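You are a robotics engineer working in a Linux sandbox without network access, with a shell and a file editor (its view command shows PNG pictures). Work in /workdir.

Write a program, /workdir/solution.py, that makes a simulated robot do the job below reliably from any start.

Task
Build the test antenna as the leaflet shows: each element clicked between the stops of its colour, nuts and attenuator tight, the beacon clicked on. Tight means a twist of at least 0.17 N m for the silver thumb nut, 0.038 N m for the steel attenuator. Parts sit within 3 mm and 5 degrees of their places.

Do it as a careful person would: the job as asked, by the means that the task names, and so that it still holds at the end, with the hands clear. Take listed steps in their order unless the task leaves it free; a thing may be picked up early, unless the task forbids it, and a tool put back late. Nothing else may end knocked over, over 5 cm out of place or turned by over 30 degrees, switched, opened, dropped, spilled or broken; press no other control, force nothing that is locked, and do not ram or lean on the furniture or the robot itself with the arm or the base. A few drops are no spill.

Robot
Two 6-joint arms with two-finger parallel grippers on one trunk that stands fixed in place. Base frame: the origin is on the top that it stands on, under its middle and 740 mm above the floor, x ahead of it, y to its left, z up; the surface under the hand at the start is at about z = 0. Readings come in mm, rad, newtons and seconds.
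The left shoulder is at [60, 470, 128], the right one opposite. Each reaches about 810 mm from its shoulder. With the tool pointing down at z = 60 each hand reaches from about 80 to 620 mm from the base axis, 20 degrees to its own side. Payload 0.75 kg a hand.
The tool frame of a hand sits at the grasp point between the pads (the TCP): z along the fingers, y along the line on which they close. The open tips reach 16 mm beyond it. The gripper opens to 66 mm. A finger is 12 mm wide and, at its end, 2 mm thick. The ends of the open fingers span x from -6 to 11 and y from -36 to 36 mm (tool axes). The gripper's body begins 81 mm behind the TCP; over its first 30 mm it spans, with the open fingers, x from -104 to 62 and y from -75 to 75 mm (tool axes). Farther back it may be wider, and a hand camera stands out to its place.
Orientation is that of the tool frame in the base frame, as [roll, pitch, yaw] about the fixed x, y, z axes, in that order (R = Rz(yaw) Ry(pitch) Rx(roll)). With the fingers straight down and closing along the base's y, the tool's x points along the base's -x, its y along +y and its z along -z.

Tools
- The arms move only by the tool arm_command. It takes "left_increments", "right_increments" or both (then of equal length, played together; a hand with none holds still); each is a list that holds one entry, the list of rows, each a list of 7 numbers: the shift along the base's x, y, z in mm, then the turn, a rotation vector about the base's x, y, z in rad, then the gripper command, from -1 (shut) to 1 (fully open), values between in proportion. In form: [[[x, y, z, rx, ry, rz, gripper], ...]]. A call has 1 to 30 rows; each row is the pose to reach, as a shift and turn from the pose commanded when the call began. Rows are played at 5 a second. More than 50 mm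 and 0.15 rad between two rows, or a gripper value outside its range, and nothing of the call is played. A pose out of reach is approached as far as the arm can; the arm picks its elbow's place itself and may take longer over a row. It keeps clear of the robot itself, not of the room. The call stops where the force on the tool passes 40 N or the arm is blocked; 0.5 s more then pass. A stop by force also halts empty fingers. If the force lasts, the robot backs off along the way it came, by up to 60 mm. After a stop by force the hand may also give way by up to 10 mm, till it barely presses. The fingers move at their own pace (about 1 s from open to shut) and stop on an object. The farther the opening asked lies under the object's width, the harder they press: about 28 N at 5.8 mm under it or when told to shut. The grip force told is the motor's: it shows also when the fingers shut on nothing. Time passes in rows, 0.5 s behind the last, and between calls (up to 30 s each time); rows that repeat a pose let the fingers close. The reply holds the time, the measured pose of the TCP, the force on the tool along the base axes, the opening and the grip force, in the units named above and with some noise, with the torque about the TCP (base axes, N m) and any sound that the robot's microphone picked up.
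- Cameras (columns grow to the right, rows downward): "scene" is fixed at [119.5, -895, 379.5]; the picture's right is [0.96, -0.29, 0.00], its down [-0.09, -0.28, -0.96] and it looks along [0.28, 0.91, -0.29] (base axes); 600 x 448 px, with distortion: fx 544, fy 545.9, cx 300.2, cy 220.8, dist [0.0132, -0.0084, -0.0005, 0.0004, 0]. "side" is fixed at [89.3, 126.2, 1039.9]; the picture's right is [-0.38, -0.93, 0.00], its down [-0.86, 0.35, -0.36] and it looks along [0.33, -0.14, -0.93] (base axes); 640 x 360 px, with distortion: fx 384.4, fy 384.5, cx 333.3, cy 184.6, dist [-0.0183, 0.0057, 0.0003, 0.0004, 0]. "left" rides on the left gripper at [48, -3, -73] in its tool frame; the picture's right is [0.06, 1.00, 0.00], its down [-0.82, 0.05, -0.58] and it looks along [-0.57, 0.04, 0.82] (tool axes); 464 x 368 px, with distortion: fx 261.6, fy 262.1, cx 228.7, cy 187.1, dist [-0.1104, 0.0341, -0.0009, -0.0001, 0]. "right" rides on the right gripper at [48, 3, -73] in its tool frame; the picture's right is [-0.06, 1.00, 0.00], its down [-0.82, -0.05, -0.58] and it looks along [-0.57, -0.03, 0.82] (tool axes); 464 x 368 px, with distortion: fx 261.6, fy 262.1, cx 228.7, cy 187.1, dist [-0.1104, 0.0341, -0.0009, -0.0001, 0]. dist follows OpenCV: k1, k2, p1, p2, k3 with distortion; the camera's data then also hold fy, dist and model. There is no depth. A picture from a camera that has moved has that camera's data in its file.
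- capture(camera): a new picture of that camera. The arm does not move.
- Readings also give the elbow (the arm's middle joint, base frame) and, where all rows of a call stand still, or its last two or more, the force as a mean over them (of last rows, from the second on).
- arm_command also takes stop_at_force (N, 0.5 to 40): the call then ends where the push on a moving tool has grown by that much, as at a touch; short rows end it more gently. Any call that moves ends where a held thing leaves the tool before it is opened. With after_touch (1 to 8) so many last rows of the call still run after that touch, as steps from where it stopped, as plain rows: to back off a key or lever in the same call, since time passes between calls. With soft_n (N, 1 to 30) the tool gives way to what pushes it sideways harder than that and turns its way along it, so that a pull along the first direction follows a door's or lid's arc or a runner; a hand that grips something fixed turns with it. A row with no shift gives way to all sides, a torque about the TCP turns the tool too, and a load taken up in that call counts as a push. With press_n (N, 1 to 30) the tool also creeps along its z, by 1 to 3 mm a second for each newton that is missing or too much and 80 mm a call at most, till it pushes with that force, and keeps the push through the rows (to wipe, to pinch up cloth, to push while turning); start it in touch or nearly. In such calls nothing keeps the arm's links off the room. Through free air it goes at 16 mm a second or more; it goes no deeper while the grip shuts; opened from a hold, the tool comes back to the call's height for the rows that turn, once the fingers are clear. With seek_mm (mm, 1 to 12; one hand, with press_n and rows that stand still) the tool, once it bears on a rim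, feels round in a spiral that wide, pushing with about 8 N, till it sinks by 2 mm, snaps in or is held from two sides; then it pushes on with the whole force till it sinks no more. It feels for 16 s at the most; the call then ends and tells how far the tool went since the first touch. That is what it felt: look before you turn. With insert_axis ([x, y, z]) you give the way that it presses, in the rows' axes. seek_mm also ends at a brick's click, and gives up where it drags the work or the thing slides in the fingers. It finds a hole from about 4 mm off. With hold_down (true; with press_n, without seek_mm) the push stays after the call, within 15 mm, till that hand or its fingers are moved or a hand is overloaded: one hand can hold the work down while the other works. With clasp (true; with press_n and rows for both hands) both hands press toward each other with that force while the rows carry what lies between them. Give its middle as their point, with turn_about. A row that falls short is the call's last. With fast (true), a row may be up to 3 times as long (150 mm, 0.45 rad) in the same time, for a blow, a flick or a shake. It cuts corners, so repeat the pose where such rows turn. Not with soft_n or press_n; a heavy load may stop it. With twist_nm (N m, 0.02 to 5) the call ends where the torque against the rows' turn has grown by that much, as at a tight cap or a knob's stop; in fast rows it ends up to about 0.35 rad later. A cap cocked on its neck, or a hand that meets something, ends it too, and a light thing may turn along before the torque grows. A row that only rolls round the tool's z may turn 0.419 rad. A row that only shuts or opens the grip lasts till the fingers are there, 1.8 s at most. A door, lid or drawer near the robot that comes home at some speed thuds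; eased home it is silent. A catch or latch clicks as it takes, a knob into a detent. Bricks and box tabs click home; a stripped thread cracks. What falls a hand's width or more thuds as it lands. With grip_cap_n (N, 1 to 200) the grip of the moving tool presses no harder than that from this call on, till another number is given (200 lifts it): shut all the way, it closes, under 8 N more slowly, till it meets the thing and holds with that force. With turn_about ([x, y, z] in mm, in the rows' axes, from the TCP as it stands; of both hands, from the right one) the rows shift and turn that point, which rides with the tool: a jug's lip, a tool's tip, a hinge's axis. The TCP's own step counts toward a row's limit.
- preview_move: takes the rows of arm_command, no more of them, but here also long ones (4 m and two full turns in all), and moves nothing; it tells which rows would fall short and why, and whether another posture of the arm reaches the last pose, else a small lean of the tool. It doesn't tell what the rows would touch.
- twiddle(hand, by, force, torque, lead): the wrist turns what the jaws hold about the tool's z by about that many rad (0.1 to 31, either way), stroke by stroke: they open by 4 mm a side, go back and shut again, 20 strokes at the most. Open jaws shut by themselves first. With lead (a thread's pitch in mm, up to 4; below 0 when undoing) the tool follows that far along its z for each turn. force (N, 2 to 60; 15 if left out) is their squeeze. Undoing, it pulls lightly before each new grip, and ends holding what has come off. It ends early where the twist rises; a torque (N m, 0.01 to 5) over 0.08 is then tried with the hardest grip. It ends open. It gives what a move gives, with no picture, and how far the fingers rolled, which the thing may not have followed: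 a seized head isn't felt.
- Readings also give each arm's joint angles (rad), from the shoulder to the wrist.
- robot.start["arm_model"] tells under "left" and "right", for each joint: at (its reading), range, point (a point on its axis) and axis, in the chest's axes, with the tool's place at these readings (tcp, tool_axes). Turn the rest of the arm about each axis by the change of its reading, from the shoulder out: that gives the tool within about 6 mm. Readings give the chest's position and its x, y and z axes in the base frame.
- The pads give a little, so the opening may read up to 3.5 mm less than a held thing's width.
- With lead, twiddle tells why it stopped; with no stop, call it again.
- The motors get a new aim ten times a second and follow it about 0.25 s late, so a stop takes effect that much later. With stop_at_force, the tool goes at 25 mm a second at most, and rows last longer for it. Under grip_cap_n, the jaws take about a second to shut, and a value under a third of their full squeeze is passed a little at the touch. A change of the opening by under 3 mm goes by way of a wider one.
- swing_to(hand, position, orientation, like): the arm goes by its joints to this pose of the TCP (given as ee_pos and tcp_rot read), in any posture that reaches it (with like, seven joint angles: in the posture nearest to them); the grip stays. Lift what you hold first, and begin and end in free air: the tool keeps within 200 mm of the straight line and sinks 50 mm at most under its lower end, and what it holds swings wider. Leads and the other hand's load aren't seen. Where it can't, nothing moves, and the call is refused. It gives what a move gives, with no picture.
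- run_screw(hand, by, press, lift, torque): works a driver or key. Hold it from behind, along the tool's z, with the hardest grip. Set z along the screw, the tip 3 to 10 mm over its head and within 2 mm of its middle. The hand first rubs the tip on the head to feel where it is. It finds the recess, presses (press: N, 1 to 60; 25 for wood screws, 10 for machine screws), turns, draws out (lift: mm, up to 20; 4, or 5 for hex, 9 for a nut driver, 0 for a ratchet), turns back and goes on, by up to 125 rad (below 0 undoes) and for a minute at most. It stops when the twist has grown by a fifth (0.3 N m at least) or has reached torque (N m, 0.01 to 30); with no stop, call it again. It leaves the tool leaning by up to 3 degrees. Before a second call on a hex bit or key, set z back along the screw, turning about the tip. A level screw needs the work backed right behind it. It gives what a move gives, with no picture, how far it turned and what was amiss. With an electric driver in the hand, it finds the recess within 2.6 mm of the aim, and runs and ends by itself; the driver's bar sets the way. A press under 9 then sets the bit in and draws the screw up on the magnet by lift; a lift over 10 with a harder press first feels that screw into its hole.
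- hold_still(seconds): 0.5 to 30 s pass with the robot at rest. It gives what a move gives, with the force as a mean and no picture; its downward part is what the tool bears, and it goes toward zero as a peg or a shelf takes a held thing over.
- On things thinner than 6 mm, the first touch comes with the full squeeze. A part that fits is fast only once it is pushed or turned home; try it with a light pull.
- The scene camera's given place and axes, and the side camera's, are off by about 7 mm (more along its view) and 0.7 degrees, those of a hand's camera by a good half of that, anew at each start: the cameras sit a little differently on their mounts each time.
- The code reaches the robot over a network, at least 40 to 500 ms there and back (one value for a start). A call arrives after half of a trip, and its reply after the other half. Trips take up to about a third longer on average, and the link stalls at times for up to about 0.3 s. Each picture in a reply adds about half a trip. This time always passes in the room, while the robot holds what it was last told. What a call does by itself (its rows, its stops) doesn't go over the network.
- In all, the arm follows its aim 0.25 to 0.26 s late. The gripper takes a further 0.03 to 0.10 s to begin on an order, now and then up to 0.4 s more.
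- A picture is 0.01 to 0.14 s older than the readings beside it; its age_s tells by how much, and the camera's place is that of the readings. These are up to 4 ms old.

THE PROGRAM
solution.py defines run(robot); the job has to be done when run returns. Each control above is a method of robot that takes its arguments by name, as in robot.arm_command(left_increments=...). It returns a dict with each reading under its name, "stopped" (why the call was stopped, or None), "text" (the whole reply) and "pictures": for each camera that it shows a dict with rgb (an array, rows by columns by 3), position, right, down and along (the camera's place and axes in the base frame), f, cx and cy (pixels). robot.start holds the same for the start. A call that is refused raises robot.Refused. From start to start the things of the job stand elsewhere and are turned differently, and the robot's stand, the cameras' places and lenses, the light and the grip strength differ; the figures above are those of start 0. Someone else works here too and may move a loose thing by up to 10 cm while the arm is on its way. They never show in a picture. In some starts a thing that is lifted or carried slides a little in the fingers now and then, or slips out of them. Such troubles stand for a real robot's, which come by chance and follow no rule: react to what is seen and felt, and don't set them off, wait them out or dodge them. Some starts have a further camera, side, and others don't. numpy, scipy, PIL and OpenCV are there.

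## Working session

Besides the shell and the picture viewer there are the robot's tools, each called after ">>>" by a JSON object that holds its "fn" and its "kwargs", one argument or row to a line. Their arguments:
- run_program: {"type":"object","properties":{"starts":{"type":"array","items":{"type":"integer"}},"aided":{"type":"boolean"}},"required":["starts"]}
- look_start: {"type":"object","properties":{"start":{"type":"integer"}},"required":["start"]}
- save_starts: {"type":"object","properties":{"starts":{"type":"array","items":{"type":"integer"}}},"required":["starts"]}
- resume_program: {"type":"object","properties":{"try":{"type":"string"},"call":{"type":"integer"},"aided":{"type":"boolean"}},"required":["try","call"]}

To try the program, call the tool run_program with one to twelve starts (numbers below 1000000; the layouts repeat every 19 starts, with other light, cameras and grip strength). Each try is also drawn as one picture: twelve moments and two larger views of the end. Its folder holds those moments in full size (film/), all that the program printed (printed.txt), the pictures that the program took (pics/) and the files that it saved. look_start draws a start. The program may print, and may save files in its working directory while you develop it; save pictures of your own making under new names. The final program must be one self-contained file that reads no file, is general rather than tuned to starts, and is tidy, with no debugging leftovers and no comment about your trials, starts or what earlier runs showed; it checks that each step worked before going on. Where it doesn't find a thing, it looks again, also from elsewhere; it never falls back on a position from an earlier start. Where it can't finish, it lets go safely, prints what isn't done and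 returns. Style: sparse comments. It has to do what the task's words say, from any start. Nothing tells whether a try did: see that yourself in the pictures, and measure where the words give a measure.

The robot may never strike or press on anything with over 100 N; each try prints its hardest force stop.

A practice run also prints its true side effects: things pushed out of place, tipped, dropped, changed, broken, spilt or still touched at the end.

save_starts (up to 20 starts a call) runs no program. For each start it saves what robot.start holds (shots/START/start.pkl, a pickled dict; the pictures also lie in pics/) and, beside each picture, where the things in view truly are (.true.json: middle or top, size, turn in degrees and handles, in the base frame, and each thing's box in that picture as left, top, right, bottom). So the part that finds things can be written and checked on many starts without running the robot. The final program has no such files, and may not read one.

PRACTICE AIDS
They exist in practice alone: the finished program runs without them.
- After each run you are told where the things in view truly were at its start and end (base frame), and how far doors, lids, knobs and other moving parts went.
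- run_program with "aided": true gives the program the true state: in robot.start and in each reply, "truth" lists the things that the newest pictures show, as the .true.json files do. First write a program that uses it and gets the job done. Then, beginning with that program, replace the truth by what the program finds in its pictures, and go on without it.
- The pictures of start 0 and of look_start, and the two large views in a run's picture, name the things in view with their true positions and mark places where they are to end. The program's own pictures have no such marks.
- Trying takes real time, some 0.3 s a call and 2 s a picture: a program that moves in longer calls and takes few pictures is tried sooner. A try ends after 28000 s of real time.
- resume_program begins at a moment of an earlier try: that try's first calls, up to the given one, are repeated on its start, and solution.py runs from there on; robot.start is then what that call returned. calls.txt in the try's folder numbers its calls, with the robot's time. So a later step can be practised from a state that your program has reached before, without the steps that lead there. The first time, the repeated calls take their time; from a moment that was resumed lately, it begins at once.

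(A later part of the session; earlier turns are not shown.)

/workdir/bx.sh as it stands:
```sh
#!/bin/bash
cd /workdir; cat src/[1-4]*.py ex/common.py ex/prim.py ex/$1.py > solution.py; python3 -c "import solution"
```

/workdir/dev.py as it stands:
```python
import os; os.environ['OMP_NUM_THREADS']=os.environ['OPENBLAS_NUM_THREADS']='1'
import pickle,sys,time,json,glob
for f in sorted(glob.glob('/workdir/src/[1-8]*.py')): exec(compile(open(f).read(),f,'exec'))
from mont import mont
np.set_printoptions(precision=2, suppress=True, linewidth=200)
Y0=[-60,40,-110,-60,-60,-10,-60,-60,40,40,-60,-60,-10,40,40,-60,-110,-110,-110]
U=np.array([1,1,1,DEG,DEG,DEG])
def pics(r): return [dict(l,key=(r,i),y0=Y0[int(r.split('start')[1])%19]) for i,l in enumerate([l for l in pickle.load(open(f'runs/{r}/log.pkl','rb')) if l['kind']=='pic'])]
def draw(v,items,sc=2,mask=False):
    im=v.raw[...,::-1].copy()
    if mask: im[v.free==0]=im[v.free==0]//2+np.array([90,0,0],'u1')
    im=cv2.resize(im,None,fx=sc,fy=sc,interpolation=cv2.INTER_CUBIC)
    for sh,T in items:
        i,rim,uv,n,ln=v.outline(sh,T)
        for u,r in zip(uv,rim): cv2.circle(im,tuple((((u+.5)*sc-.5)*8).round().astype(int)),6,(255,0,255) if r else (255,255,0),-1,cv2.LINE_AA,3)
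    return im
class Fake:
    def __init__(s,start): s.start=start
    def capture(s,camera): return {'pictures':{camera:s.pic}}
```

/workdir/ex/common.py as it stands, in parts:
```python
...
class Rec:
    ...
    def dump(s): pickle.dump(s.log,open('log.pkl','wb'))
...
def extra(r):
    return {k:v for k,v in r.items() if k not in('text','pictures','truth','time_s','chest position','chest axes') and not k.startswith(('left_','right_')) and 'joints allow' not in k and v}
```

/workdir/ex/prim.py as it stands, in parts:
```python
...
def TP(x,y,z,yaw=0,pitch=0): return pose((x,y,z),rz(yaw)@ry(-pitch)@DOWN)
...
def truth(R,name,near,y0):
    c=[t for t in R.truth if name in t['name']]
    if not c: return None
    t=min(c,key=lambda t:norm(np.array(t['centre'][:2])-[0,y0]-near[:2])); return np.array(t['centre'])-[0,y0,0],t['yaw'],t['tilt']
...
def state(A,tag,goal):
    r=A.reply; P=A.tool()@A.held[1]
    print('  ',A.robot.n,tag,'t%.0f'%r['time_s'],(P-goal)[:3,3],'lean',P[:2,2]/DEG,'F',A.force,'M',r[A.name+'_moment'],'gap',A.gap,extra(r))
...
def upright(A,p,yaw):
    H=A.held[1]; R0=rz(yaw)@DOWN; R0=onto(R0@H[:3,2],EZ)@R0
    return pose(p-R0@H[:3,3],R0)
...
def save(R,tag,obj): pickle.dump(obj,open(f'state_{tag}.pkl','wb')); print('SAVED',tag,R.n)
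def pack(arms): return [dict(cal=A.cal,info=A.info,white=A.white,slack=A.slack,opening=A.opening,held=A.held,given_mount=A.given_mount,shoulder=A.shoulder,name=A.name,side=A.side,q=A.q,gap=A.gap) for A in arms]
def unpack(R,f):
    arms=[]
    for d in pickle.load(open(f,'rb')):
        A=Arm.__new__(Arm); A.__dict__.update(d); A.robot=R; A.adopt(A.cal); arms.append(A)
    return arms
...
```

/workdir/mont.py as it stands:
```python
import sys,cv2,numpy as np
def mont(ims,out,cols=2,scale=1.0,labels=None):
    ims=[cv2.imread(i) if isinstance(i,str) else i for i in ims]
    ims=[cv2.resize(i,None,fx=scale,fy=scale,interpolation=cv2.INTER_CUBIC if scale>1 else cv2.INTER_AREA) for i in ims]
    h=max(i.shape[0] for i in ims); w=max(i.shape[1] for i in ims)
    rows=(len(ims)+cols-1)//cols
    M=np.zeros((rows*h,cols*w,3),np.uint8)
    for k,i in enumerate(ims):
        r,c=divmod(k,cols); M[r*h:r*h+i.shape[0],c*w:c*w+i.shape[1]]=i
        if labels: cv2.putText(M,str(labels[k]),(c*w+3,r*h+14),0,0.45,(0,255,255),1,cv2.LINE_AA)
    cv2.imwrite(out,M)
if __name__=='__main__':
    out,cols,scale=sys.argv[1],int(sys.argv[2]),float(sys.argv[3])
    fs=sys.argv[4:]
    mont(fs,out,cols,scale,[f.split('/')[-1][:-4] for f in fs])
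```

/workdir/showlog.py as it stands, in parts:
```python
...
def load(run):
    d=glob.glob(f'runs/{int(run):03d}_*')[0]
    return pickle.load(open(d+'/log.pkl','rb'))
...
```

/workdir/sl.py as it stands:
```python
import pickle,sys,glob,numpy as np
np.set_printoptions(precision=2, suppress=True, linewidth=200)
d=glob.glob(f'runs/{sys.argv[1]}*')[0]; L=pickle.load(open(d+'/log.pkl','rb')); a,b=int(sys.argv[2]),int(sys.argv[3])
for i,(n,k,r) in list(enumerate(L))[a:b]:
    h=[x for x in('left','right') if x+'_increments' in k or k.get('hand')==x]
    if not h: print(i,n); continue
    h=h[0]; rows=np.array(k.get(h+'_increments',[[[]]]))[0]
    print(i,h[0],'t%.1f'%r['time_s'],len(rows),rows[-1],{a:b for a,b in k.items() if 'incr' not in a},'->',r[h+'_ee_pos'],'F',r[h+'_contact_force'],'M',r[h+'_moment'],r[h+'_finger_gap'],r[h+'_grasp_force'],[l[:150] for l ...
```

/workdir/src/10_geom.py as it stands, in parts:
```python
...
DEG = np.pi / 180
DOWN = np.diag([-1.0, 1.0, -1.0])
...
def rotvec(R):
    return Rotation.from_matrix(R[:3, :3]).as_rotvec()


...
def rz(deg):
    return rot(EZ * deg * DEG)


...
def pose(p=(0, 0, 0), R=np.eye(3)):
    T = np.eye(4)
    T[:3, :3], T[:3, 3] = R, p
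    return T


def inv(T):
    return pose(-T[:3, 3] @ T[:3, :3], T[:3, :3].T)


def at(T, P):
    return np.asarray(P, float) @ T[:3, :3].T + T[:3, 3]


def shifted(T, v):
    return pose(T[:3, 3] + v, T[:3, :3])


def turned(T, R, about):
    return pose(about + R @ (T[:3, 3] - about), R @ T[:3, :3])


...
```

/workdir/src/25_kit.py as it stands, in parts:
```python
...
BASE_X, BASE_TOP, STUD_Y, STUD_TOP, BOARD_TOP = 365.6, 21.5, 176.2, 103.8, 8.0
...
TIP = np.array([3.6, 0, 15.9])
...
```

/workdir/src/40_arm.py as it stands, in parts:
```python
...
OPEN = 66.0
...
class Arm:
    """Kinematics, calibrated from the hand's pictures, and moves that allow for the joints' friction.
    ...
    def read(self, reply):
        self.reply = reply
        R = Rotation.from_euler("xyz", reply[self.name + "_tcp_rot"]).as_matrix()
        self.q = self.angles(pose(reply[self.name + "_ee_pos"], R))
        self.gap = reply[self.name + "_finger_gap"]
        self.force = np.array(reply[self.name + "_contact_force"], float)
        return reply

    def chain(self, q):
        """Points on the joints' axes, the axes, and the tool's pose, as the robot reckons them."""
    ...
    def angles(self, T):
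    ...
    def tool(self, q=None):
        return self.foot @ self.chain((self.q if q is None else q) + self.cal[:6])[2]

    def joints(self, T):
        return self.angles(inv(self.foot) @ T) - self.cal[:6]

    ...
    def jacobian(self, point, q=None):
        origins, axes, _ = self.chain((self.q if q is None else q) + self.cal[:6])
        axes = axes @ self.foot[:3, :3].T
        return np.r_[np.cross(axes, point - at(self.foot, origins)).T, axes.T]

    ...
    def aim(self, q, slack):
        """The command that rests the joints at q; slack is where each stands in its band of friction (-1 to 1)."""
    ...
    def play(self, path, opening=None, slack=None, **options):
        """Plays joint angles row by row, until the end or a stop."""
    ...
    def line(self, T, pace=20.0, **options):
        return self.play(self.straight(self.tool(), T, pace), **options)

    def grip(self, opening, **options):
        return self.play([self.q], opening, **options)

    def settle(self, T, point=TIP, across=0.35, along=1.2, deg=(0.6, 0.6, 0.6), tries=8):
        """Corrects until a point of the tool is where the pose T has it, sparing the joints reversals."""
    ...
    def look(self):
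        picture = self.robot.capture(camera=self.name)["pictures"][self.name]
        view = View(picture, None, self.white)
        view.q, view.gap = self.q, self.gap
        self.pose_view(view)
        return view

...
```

```bash
cd /workdir; cat >> ex/prim.py <<'E'
def roll(A,by,pace=.4,sink=0,opening=None,**kw):
    A.opening=A.opening if opening is None else opening
    while abs(by)>1e-6:
        b=np.clip(by,-min(3,30*pace),min(3,30*pace)); dz=sink*b/by; sink-=dz; by-=b
        z=A.aim(A.q,A.slack)[:3,2]; n=int(np.ceil(abs(b)/pace-1e-6))
        r=A.read(A.robot.arm_command(**{A.name+'_increments':[[[*(z*dz*k/n).tolist(),*(z*b*k/n).tolist(),2*A.opening/OPEN-1] for k in range(1,n+1)]]},**kw))
        if r['stopped']: break
    return r
def st(A,tag,p):
    r=A.reply; T=A.tool(); print('  ',A.robot.n,tag,'t%.0f'%r['time_s'],at(T,[0,0,15.9])-p,'q5 %.3f'%A.q[5],'F',A.force,'Mz %.3f'%(np.array(r[A.name+'_moment'])@A.chain(A.q)[2][:3,2]),'gap',A.gap,r[A.name+'_grasp_force'],[str(v)[-60:] if k!='stopped' else v[:90] for k,v in extra(r).items() if not k.startswith('stopped in')])
E
cat > ex/e3.py <<'E'
N0=209
def main(R):
    y0=-110; arms=L,Rr=unpack(R,'/workdir/runs/012_start17/state_nut.pkl'); A=L
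    tip=np.array([BASE_X,STUD_Y,STUD_TOP])+[.2,.1,0]; T=upright(A,tip,-45); goal=pose(tip)
    for z in (-2,-4):
        r=A.line(shifted(T,[0,0,z]),pace=1); state(A,z,goal)
    T=shifted(T,[0,0,-4])
    A.play([A.joints(shifted(turned(T,rz(-a),tip),[0,0,-a/360])) for a in np.arange(8,170,8)]); state(A,'first',goal)
    z=at(A.tool(),TIP)[2]
    for k in range(11):
        A.grip(34)
        G=pose([*tip[:2],z+15.9],DOWN); q=A.joints(G); q[5]=2.8; G=A.tool(q)
        try: roll(A,-(2.8-A.q[5]))
        except R.Refused as e: print('refused',e); roll(A,-(2.8-A.q[5]),fast=True)
        n=R.n; A.settle(G,np.array([0,0,12.]),across=.6,along=.8,deg=(.7,.7,5),tries=4); st(A,'back %d'%(R.n-n),tip)
        A.grip(0,grip_cap_n=6); st(A,'shut',tip)
        r=roll(A,5.6,twist_nm=.1,fast=True); st(A,'turn',tip); z-=.85
        if k%2 or r['stopped']: A.look(); print('  truth',truth(R,'nut',tip,y0))
        if r['stopped'] and k>3: break
    A.grip(34); roll(A,-(1.5-A.q[5]),fast=True); A.grip(0,grip_cap_n=200); st(A,'hard',tip); save(R,'seat',pack(arms))
    for k in range(12): roll(A,.03 if k<8 else .15); st(A,'tight',tip)
    A.look(); print('  truth',truth(R,'nut',tip,y0))
E
./bx.sh e3
```

```text
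(no output)
```

>>> {"fn": "resume_program", "kwargs": {
  "try": "012_start17",
  "call": 209,
  "aided": true
}}

```text
start 17: the program ran to its end; ended at 348 s after 78 calls; force stops 0; side effects: yg nut is still touched; picture: runs/013_start17/film.png
truly, at the start (base frame, mm): aluminium boom middle [273.0, -110.0, 24.0], turned -90.0 degrees; black post middle [116.0, -3.0, 23.0], turned -67.0 degrees; cream bush middle [231.0, 128.0, 14.0], turned 38.0 degrees; black post middle [463.0, -230.0, 31.0], turned -47.0 degrees; cream bush middle [394.0, -350.0, 14.0], turned 0.0 degrees; silver thumb nut middle [295.0, 126.0, 15.0], turned -90.0 degrees; silver thumb nut middle [305.0, -340.0, 16.0], turned 56.0 degrees; black reflector middle [463.0, -397.0, 24.0], turned -171.0 degrees; white dipole middle [549.0, 211.0, 20.0], turned 44.0 degrees; brown director middle [436.0, -288.0, 24.0], turned 28.0 degrees; red director middle [473.0, -36.0, 24.0], turned 5.0 degrees; orange director middle [219.0, -419.0, 19.0], turned -107.0 degrees; yellow director middle [457.0, 40.0, 24.0], turned 96.0 degrees; green director middle [526.0, -449.0, 16.0], turned 118.0 degrees; blue director middle [343.0, 179.0, 24.0], turned 95.0 degrees; purple director middle [192.0, -62.0, 16.0], turned 58.0 degrees
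truly, at the end (base frame, mm): aluminium boom middle [365.0, -111.0, 89.0], turned -90.0 degrees; black post middle [364.0, 66.0, 45.0], turned -68.0 degrees; cream bush middle [365.0, 66.0, 74.0], turned 36.0 degrees; black post middle [366.0, -287.0, 45.0], turned -47.0 degrees; cream bush middle [365.0, -287.0, 74.0], turned -41.0 degrees; silver thumb nut middle [365.0, 66.0, 103.0], turned 58.0 degrees; silver thumb nut middle [306.0, -340.0, 16.0], turned 56.0 degrees; black reflector middle [463.0, -397.0, 24.0], turned -171.0 degrees; white dipole middle [549.0, 211.0, 20.0], turned 44.0 degrees; brown director middle [436.0, -288.0, 24.0], turned 28.0 degrees; red director middle [473.0, -36.0, 24.0], turned 5.0 degrees; orange director middle [219.0, -419.0, 19.0], turned -107.0 degrees; yellow director middle [457.0, 40.0, 24.0], turned 96.0 degrees; green director middle [526.0, -449.0, 16.0], turned 118.0 degrees; blue director middle [343.0, 179.0, 24.0], turned 95.0 degrees; purple director middle [192.0, -62.0, 16.0], turned 58.0 degrees
  243 turn t296 [-0.39  0.11 -3.34] q5 -2.794 F [  7.9 -11.5   0.6] Mz -0.023 gap 22.9 6.6 []
   248 back 2 t302 [ 0.21 -0.07 -3.69] q5 2.788 F [-7.1 10.2 -1.7] Mz 0.036 gap 33.7 0.1 []
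   249 shut t304 [-0.14 -0.92 -4.33] q5 2.788 F [-7.2  8.1 -0.2] Mz -0.002 gap 22.9 4.0 []
   251 turn t310 [-0.2   0.26 -5.04] q5 -2.804 F [-7.3 11.2 -0.9] Mz -0.046 gap 22.8 6.2 []
  truth (array([365., 176., 104.]), -48.0, 0)
   258 back 3 t318 [ 0.23  0.01 -4.91] q5 2.804 F [ 0.  -1.  -4.1] Mz 0.010 gap 34.0 0.1 []
   259 shut t319 [-0.51 -0.14 -4.57] q5 2.803 F [ 7.  -9.3  0.2] Mz -0.004 gap 22.9 4.7 []
   261 turn t323 [-0.01 -0.18 -3.68] q5 -2.796 F [-0.4 -0.4 -1. ] Mz -0.035 gap 23.0 6.6 []
   268 back 4 t332 [ -0.13   0.7  -13.8 ] q5 2.792 F [  7.5 -11.5   0.5] Mz 0.016 gap 33.9 0.0 []
   269 shut t334 [ -0.64   0.14 -13.46] q5 2.792 F [  7.8 -12.1  -1.1] Mz 0.043 gap 22.8 6.4 []
   270 turn t335 [  2.43   4.59 -11.  ] q5 1.772 F [ 1.9 -1.6  1.5] Mz 0.032 gap 25.8 1.1 ['stopped in row 5 (left hand): the torque grew by the amount asked; the commanded pose is n']
  truth (array([365., 176., 103.]), -51.0, 0)
   274 hard t338 [  6.06   7.31 -11.87] q5 1.519 F [-2.   8.5 -0.9] Mz -0.305 gap 25.7 33.3 []
SAVED seat 274
   275 tight t339 [  6.27   7.39 -11.85] q5 1.502 F [-1.2  5.9  0.1] Mz -0.346 gap 25.3 32.7 []
   276 tight t340 [  6.7    7.4  -11.96] q5 1.462 F [ 5.2 -2.   3.1] Mz -0.352 gap 25.6 33.1 []
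   277 tight t341 [  7.1    7.61 -11.86] q5 1.439 F [ 0.2  4.9 -0.3] Mz -0.357 gap 25.6 32.7 []
   278 tight t342 [  7.54   7.77 -11.84] q5 1.406 F [ 7.5 -3.7  5.4] Mz -0.298 gap 25.6 33.0 []
   279 tight t342 [ 14.8   14.48 -11.62] q5 1.365 F [6.8 9.7 4. ] Mz 0.004 gap 9.9 8.7 []
   280 tight t343 [ 17.93  15.92 -11.54] q5 1.361 F [ 0.6 -0.4  0.4] Mz 0.029 gap 0.1 24.5 ['stopped in row 1 (left hand): the held thing left the tool; the commanded pose is now the ']
   281 tight t344 [ 17.81  15.83 -11.55] q5 1.339 F [ 5.3 -5.5  2.3] Mz -0.040 gap 0.1 24.9 []
   282 tight t345 [ 18.02  15.8  -11.63] q5 1.307 F [ 3.  -2.8  1. ] Mz -0.020 gap 0.1 24.9 []
   283 tight t346 [ 18.65  16.37 -11.77] q5 1.164 F [-0.5  3.7 -2.6] Mz -0.081 gap 0.1 24.7 []
   284 tight t346 [ 19.61  16.53 -11.94] q5 1.011 F [ 5.6 -3.6  1.4] Mz -0.061 gap 0.1 24.6 []
   285 tight t347 [ 20.15  16.95 -11.86] q5 0.863 F [ 6.  -3.9  2.2] Mz -0.048 gap 0.1 25.0 []
   286 tight t348 [ 19.81  17.64 -11.71] q5 0.713 F [-0.6  2.8 -1.3] Mz -0.039 gap 0.1 24.6 []
  truth (array([365., 176., 103.]), 58.0, 0)
```

```bash
cd /workdir; head -24 runs/013_start17/printed.txt; python3 sl.py 013 52 67 | cut -c1-330
```

```text
   210 -2 t245 [ 1.16 -0.95 -0.03] lean [-0.01  0.24] F [-8.2  9.6 -0.2] M [-0.11, -0.1, -0.01] gap 23.8 {}
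   211 -4 t246 [ 1.62 -1.44 -0.91] lean [-0.24  0.47] F [ 6.9 -9.  12.8] M [0.17, 0.24, 0.0] gap 23.7 {}
   212 first t251 [-1.69  0.88 -3.35] lean [-0.67  0.66] F [-7.9 12.7  0.6] M [-0.38, -0.04, 0.01] gap 23.7 {}
   219 back 4 t260 [-0.65 -0.72  0.88] q5 2.799 F [-6.5 10.  -1.8] Mz 0.006 gap 33.9 0.1 []
   220 shut t262 [-0.35  0.04 -0.53] q5 2.801 F [-6.   9.2 -0.1] Mz -0.000 gap 23.6 8.0 []
   222 turn t266 [-0.99  0.62 -5.6 ] q5 -2.775 F [-2.5  4.7  0.5] Mz -0.047 gap 23.0 5.2 []
   229 back 4 t275 [-0.89 -1.72 -1.16] q5 2.837 F [-5.3  6.6 -3.2] Mz -0.007 gap 33.9 0.0 []
   230 shut t276 [ 0.19 -1.82 -1.06] q5 2.837 F [ 2.5 -3.9  3.1] Mz -0.017 gap 23.6 4.7 []
   232 turn t281 [-0.06  0.04  0.74] q5 -2.753 F [-6.   9.6  0.1] Mz -0.032 gap 22.8 6.4 []
  truth (array([365., 176., 106.]), -134.0, 0)
   240 back 4 t289 [-0.28 -0.33 -2.18] q5 2.794 F [  8.4 -11.    0. ] Mz -0.003 gap 33.6 0.1 []
   241 shut t291 [-0.79  0.45 -2.07] q5 2.790 F [ 5.6 -8.4  0. ] Mz 0.013 gap 22.9 5.8 []
   243 turn t296 [-0.39  0.11 -3.34] q5 -2.794 F [  7.9 -11.5   0.6] Mz -0.023 gap 22.9 6.6 []
   248 back 2 t302 [ 0.21 -0.07 -3.69] q5 2.788 F [-7.1 10.2 -1.7] Mz 0.036 gap 33.7 0.1 []
   249 shut t304 [-0.14 -0.92 -4.33] q5 2.788 F [-7.2  8.1 -0.2] Mz -0.002 gap 22.9 4.0 []
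   251 turn t310 [-0.2   0.26 -5.04] q5 -2.804 F [-7.3 11.2 -0.9] Mz -0.046 gap 22.8 6.2 []
  truth (array([365., 176., 104.]), -48.0, 0)
   258 back 3 t318 [ 0.23  0.01 -4.91] q5 2.804 F [ 0.  -1.  -4.1] Mz 0.010 gap 34.0 0.1 []
   259 shut t319 [-0.51 -0.14 -4.57] q5 2.803 F [ 7.  -9.3  0.2] Mz -0.004 gap 22.9 4.7 []
   261 turn t323 [-0.01 -0.18 -3.68] q5 -2.796 F [-0.4 -0.4 -1. ] Mz -0.035 gap 23.0 6.6 []
   268 back 4 t332 [ -0.13   0.7  -13.8 ] q5 2.792 F [  7.5 -11.5   0.5] Mz 0.016 gap 33.9 0.0 []
   269 shut t334 [ -0.64   0.14 -13.46] q5 2.792 F [  7.8 -12.1  -1.1] Mz 0.043 gap 22.8 6.4 []
   270 turn t335 [  2.43   4.59 -11.  ] q5 1.772 F [ 1.9 -1.6  1.5] Mz 0.032 gap 25.8 1.1 ['stopped in row 5 (left hand): the torque grew by the amount asked; the commanded pose is n']
  truth (array([365., 176., 103.]), -51.0, 0)
52 l t323.4 7 [ 0.   -0.   -0.    0.07 -0.   -2.6  -1.  ] {'twist_nm': 0.1, 'fast': True} -> [369.2, 71.2, 115.3] F [-0.4, -0.4, -1.0] M [-0.08, -0.16, 0.03] 23.0 6.6 []
53 l t324.4 1 [0.   0.   0.   0.   0.   0.   0.03] {} -> [369.5, 71.4, 115.7] F [0.8, -1.3, -3.1] M [-0.07, -0.14, 0.02] 33.9 0.0 []
54 l t326.6 8 [ 0.   -0.   -0.   -0.07  0.02  3.    0.03] {} -> [371.1, 71.8, 118.5] F [5.8, -7.0, 0.6] M [0.06, 0.06, -0.01] 33.9 0.1 []
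55 l t328.6 7 [ 0.   -0.   -0.   -0.06  0.04  2.6   0.03] {} -> [370.4, 71.4, 115.8] F [9.4, -11.3, 0.9] M [0.08, 0.14, 0.03] 33.9 0.0 []
56 l t329.4 1 [ -1.04  -2.33 -12.83   0.06   0.    -0.02   0.03] {} -> [368.6, 70.9, 121.1] F [-7.4, 9.9, -2.7] M [-0.23, -0.08, 0.01] 33.9 0.2 []
57 l t330.2 1 [  0.59   0.06 -12.81   0.02   0.01  -0.     0.03] {} -> [368.8, 70.9, 110.0] F [-6.0, 8.0, -1.3] M [-0.04, 0.04, 0.01] 33.9 0.1 []
58 l t331.0 1 [ 1.38  0.72  3.33 -0.    0.01  0.01  0.03] {} -> [370.2, 70.7, 111.6] F [-8.4, 11.2, -2.1] M [-0.14, -0.18, -0.05] 33.9 0.1 []
59 l t331.8 1 [-1.85  1.53 12.21 -0.03 -0.02 -0.    0.03] {} -> [369.2, 71.6, 105.5] F [7.5, -11.5, 0.5] M [0.17, 0.1, -0.01] 33.9 0.0 []
60 l t333.9 1 [ 0.  0.  0.  0.  0.  0. -1.] {'grip_cap_n': 6} -> [368.7, 71.1, 105.8] F [7.8, -12.1, -1.1] M [0.21, 0.06, -0.04] 22.8 6.4 []
61 l t335.4 8 [ 0.    0.   -0.    0.05  0.1  -3.   -1.  ] {'twist_nm': 0.1, 'fast': True} -> [371.8, 75.5, 108.3] F [1.9, -1.6, 1.5] M [0.22, 0.07, -0.03] 25.8 1.1 ['stopped in row 5 (left hand): the torque grew by the amount asked; the commanded pose is now the measured one']
62 capture
63 l t336.6 1 [0.   0.   0.   0.   0.   0.   0.03] {} -> [371.9, 73.5, 107.2] F [4.7, -5.5, 2.6] M [0.19, 0.08, -0.02] 34.2 0.0 []
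64 l t337.4 1 [ 0.    0.   -0.    0.    0.01 -0.29  0.03] {'fast': True} -> [371.4, 73.4, 107.2] F [1.4, -1.2, -0.2] M [0.09, 0.08, 0.02] 34.5 0.6 []
65 l t338.4 1 [ 0.  0.  0.  0.  0.  0. -1.] {'grip_cap_n': 200} -> [375.3, 78.1, 107.5] F [-2.0, 8.5, -0.9] M [-0.03, -0.08, 0.3] 25.7 33.3 []
66 l t339.2 1 [ 0.    0.   -0.    0.    0.   -0.03 -1.  ] {} -> [375.5, 78.2, 107.5] F [-1.2, 5.9, 0.1] M [0.33, 0.07, 0.35] 25.3 32.7 []
```

```bash
cd /workdir; cat > plot.py <<'E'
import cv2,numpy as np
def plot(series,title='',w=420,h=300,line=False):
    im=np.full((h,w,3),255,'u1'); X=np.concatenate([s[0] for s in series]); Y=np.concatenate([s[1] for s in series])
    x0,x1,y0,y1=X.min(),X.max()+1e-9,Y.min(),Y.max()+1e-9
    f=lambda x,y:(int(40+(x-x0)/(x1-x0)*(w-50)),int(h-20-(y-y0)/(y1-y0)*(h-40)))
    cv2.line(im,f(x0,0),f(x1,0),(200,200,200)); cv2.line(im,f(0,y0),f(0,y1),(200,200,200))
    for (x,y),c in zip(series,[(200,0,0),(0,0,220),(0,150,0),(0,0,0),(200,0,200),(0,160,200)]*5):
        for i,(a,b) in enumerate(zip(x,y)):
            cv2.circle(im,f(a,b),1,c,-1)
            if line and i: cv2.line(im,f(x[i-1],y[i-1]),f(a,b),c,1,cv2.LINE_AA)
    for t,p in ((title,(60,12)),('%.3g'%y1,(0,24)),('%.3g'%y0,(0,h-22)),('%.3g'%x0,(40,h-4)),('%.3g'%x1,(w-45,h-4))): cv2.putText(im,t,p,0,.4,(0,0,0),1,cv2.LINE_AA)
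    return im
E
cat > t2.py <<'E'
from dev import *
from plot import plot
R=Fake(pickle.load(open('shots/1/start.pkl','rb'))); ims=[]; S=[]
for run in ('008_start1','008_start2','009_start2'):
    D=[]
    for l in pickle.load(open(f'runs/{run}/log.pkl','rb')):
        if l['kind']!='move': continue
        if l['d']['stopped'] or (run[:3]=='009' and len(D)>135): break
        A=Arm(R,l['hand']); A.read(l['d']); qc=A.angles(pose(l['cp'],l['cR'])); J=A.jacobian(A.tool()[:3,3])
        tau=J[:3].T@A.force/1000+J[3:].T@l['d'][A.name+'_moment']; D.append([(qc-A.q)/DEG,tau,qc/DEG,A.q/DEG])
    S.append(np.array(D)); print(run,len(D))
for j in range(6): ims.append(plot([(D[:,0,j],D[:,1,j]) for D in S],f'j{j} tau vs lag'))
D=S[2]
for j in range(6): ims.append(plot([(np.arange(len(D)),D[:,0,j]),(np.arange(len(D)),-D[:,1,j]/abs(D[:,1,j]).max()*np.ptp(D[:,0,j])/2)],f'j{j} lag, -tau',line=True))
mont(ims,'v/a.png',3)
E
python3 t2.py
```

```text
008_start1 121
008_start2 121
009_start2 136
```

View /workdir/v/a.png

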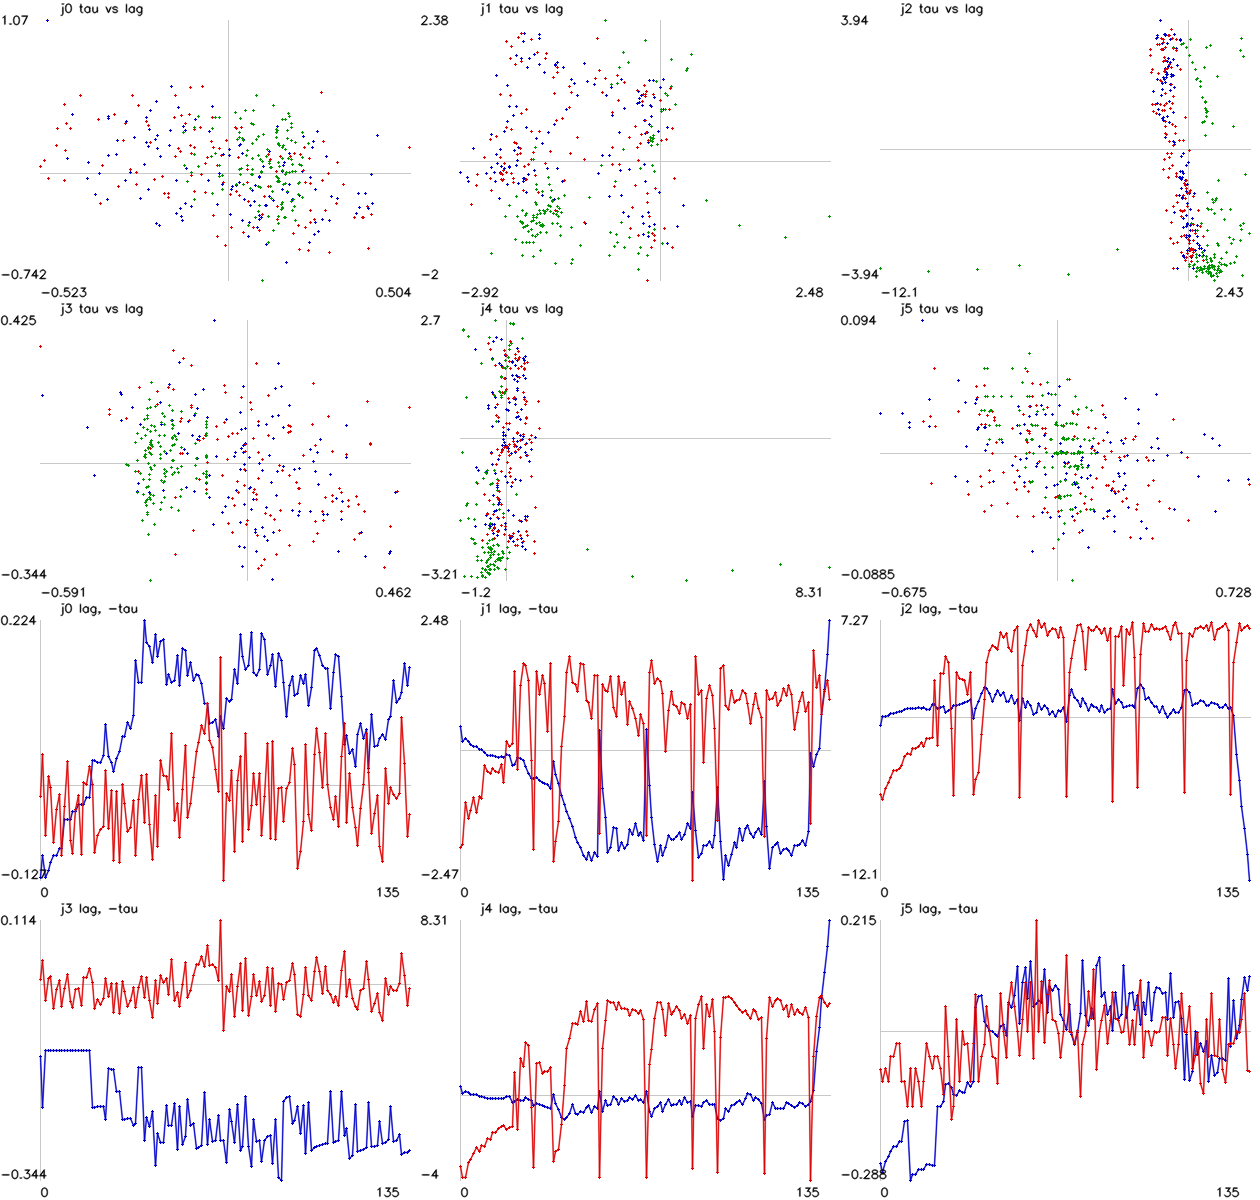

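```bash
cd /workdir; cat > ex/e4.py <<'E'
def main(R):
    arms=[Arm(R,'left'),Arm(R,'right')]; D=[]
    for A in arms: A.c=A.tool()
    def go(tag,Ts,n=1,hold=0,**kw):
        for A,T in zip(arms,Ts):
            d=np.r_[T[:3,3]-A.c[:3,3],rotvec(T@inv(A.c))]; kw[A.name+'_increments']=[[[*(d*min(k,n)/n).tolist(),1] for k in range(1,n+hold+1)]]; A.c=T
        r=R.arm_command(**kw)
        for A in arms: A.read(r)
        D.append((tag,[(A.angles(A.c),A.q,A.force,r[A.name+'_moment']) for A in arms]))
    def dq(tag,d,**kw): go(tag,[A.tool(A.angles(A.c)+np.array(d)*DEG) for A in arms],**kw)
    go('in',[TP(365,200,170,-45),TP(365,-40,170,55)],10)
    for k in range(4): dq('zero',[0]*6)
    for s in (1,-1,1):
        for k in range(28): dq('small',np.array([.03,.12,-.07,.04,.04,.04])*s)
    for s in (-1,1,-1,1):
        for k in range(7): dq('mid',np.array([.15,.6,-.35,.2,.2,.2])*s)
    for s in (-1,1,-1,1):
        for k in range(7): dq('midslow',np.array([.15,.6,-.35,.2,.2,.2])*s,n=5)
    for k in range(16): dq('roll',[0,0,0,0,0,8*(-1)**k])
    for s in (-1,1,-1,1):
        dq('jump',np.array([.6,3,-2,.8,.8,.8])*s)
        for k in range(2): dq('zero',[0]*6)
        for k in range(5): dq('small',np.array([.03,.12,-.07,.04,.04,.04])*s)
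    for k in range(20): dq('tiny',np.array([.02,.03,-.03,.02,.02,.02]))
    pickle.dump(D,open('D.pkl','wb'))
E
./bx.sh e4
```

```text
(no output)
```

>>> {"fn": "run_program", "kwargs": {
  "starts": [17,1],
  "aided": true
}}

```text
start 17: the program ran to its end; ended at 197 s after 213 calls; force stops 0; side effects: none; picture: runs/014_start17/film.png
truly, at the start (base frame, mm): aluminium boom middle [273.0, -110.0, 24.0], turned -90.0 degrees; black post middle [116.0, -3.0, 23.0], turned -67.0 degrees; cream bush middle [231.0, 128.0, 14.0], turned 38.0 degrees; black post middle [463.0, -230.0, 31.0], turned -47.0 degrees; cream bush middle [394.0, -350.0, 14.0], turned 0.0 degrees; silver thumb nut middle [295.0, 126.0, 15.0], turned -90.0 degrees; silver thumb nut middle [305.0, -340.0, 16.0], turned 56.0 degrees; black reflector middle [463.0, -397.0, 24.0], turned -171.0 degrees; white dipole middle [549.0, 211.0, 20.0], turned 44.0 degrees; brown director middle [436.0, -288.0, 24.0], turned 28.0 degrees; red director middle [473.0, -36.0, 24.0], turned 5.0 degrees; orange director middle [219.0, -419.0, 19.0], turned -107.0 degrees; yellow director middle [457.0, 40.0, 24.0], turned 96.0 degrees; green director middle [526.0, -449.0, 16.0], turned 118.0 degrees; blue director middle [343.0, 179.0, 24.0], turned 95.0 degrees; purple director middle [192.0, -62.0, 16.0], turned 58.0 degrees
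truly, at the end (base frame, mm): aluminium boom middle [273.0, -110.0, 24.0], turned -90.0 degrees; black post middle [116.0, -3.0, 23.0], turned -67.0 degrees; cream bush middle [231.0, 128.0, 14.0], turned 38.0 degrees; black post middle [463.0, -230.0, 31.0], turned -47.0 degrees; cream bush middle [394.0, -350.0, 14.0], turned 0.0 degrees; silver thumb nut middle [295.0, 126.0, 15.0], turned -90.0 degrees; silver thumb nut middle [305.0, -340.0, 16.0], turned 56.0 degrees; black reflector middle [463.0, -397.0, 24.0], turned -171.0 degrees; white dipole middle [549.0, 211.0, 20.0], turned 44.0 degrees; brown director middle [436.0, -288.0, 24.0], turned 28.0 degrees; red director middle [473.0, -36.0, 24.0], turned 5.0 degrees; orange director middle [219.0, -419.0, 19.0], turned -107.0 degrees; yellow director middle [457.0, 40.0, 24.0], turned 96.0 degrees; green director middle [526.0, -449.0, 16.0], turned 118.0 degrees; blue director middle [343.0, 179.0, 24.0], turned 95.0 degrees; steel attenuator middle [433.0, -88.0, 25.0], turned 43.0 degrees

start 1: the program ran to its end; ended at 193 s after 213 calls; force stops 0; side effects: none; picture: runs/014_start1/film.png
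truly, at the start (base frame, mm): aluminium boom middle [273.0, 40.0, 24.0], turned -90.0 degrees; black post middle [154.0, 259.0, 23.0], turned 96.0 degrees; cream bush middle [237.0, 255.0, 14.0], turned -11.0 degrees; black post middle [502.0, 107.0, 23.0], turned -18.0 degrees; cream bush middle [323.0, -303.0, 14.0], turned -79.0 degrees; silver thumb nut middle [295.0, 276.0, 15.0], turned -90.0 degrees; silver thumb nut middle [295.0, -196.0, 15.0], turned -90.0 degrees; black reflector middle [206.0, -213.0, 16.0], turned 121.0 degrees; white dipole middle [192.0, 312.0, 20.0], turned 70.0 degrees; brown director middle [516.0, -263.0, 16.0], turned 17.0 degrees; red director middle [205.0, 65.0, 16.0], turned -7.0 degrees; orange director middle [473.0, -259.0, 24.0], turned -15.0 degrees; yellow director middle [363.0, 282.0, 24.0], turned -156.0 degrees; green director middle [502.0, -24.0, 16.0], turned 172.0 degrees; blue director middle [500.0, 355.0, 16.0], turned 171.0 degrees; purple director middle [365.0, 393.0, 24.0], turned 167.0 degrees
truly, at the end (base frame, mm): aluminium boom middle [273.0, 40.0, 24.0], turned -90.0 degrees; black post middle [154.0, 259.0, 23.0], turned 96.0 degrees; cream bush middle [237.0, 255.0, 14.0], turned -11.0 degrees; black post middle [502.0, 107.0, 23.0], turned -18.0 degrees; cream bush middle [323.0, -303.0, 14.0], turned -79.0 degrees; silver thumb nut middle [295.0, 276.0, 15.0], turned -90.0 degrees; silver thumb nut middle [295.0, -196.0, 15.0], turned -90.0 degrees; black reflector middle [206.0, -213.0, 16.0], turned 121.0 degrees; white dipole middle [192.0, 312.0, 20.0], turned 70.0 degrees; brown director middle [516.0, -263.0, 16.0], turned 17.0 degrees; red director middle [205.0, 65.0, 16.0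], turned -7.0 degrees; orange director middle [473.0, -259.0, 24.0], turned -15.0 degrees; yellow director middle [363.0, 282.0, 24.0], turned -156.0 degrees; green director middle [502.0, -24.0, 16.0], turned 172.0 degrees; blue director middle [500.0, 355.0, 16.0], turned 171.0 degrees; purple director middle [365.0, 393.0, 24.0], turned 167.0 degrees
```

```bash
cd /workdir; cat > t3.py <<'E'
from dev import *
from plot import plot
ims=[]
for run,a in ((glob.glob('runs/014*')[0],0),(glob.glob('runs/014*')[1],1)):
    D=pickle.load(open(run+'/D.pkl','rb')); C=np.array([d[1][a][0] for d in D])/DEG; Q=np.array([d[1][a][1] for d in D])/DEG; t=np.arange(len(D))
    for j in ((0,1,2,4) if a==0 else (1,2)): ims.append(plot([(t,C[:,j]-C[0,j]),(t,Q[:,j]-C[0,j])],f'{run} arm{a} j{j}',1500,230,True))
mont(ims,'v/a.png',1)
E
python3 t3.py
```

```text
(no output)
```

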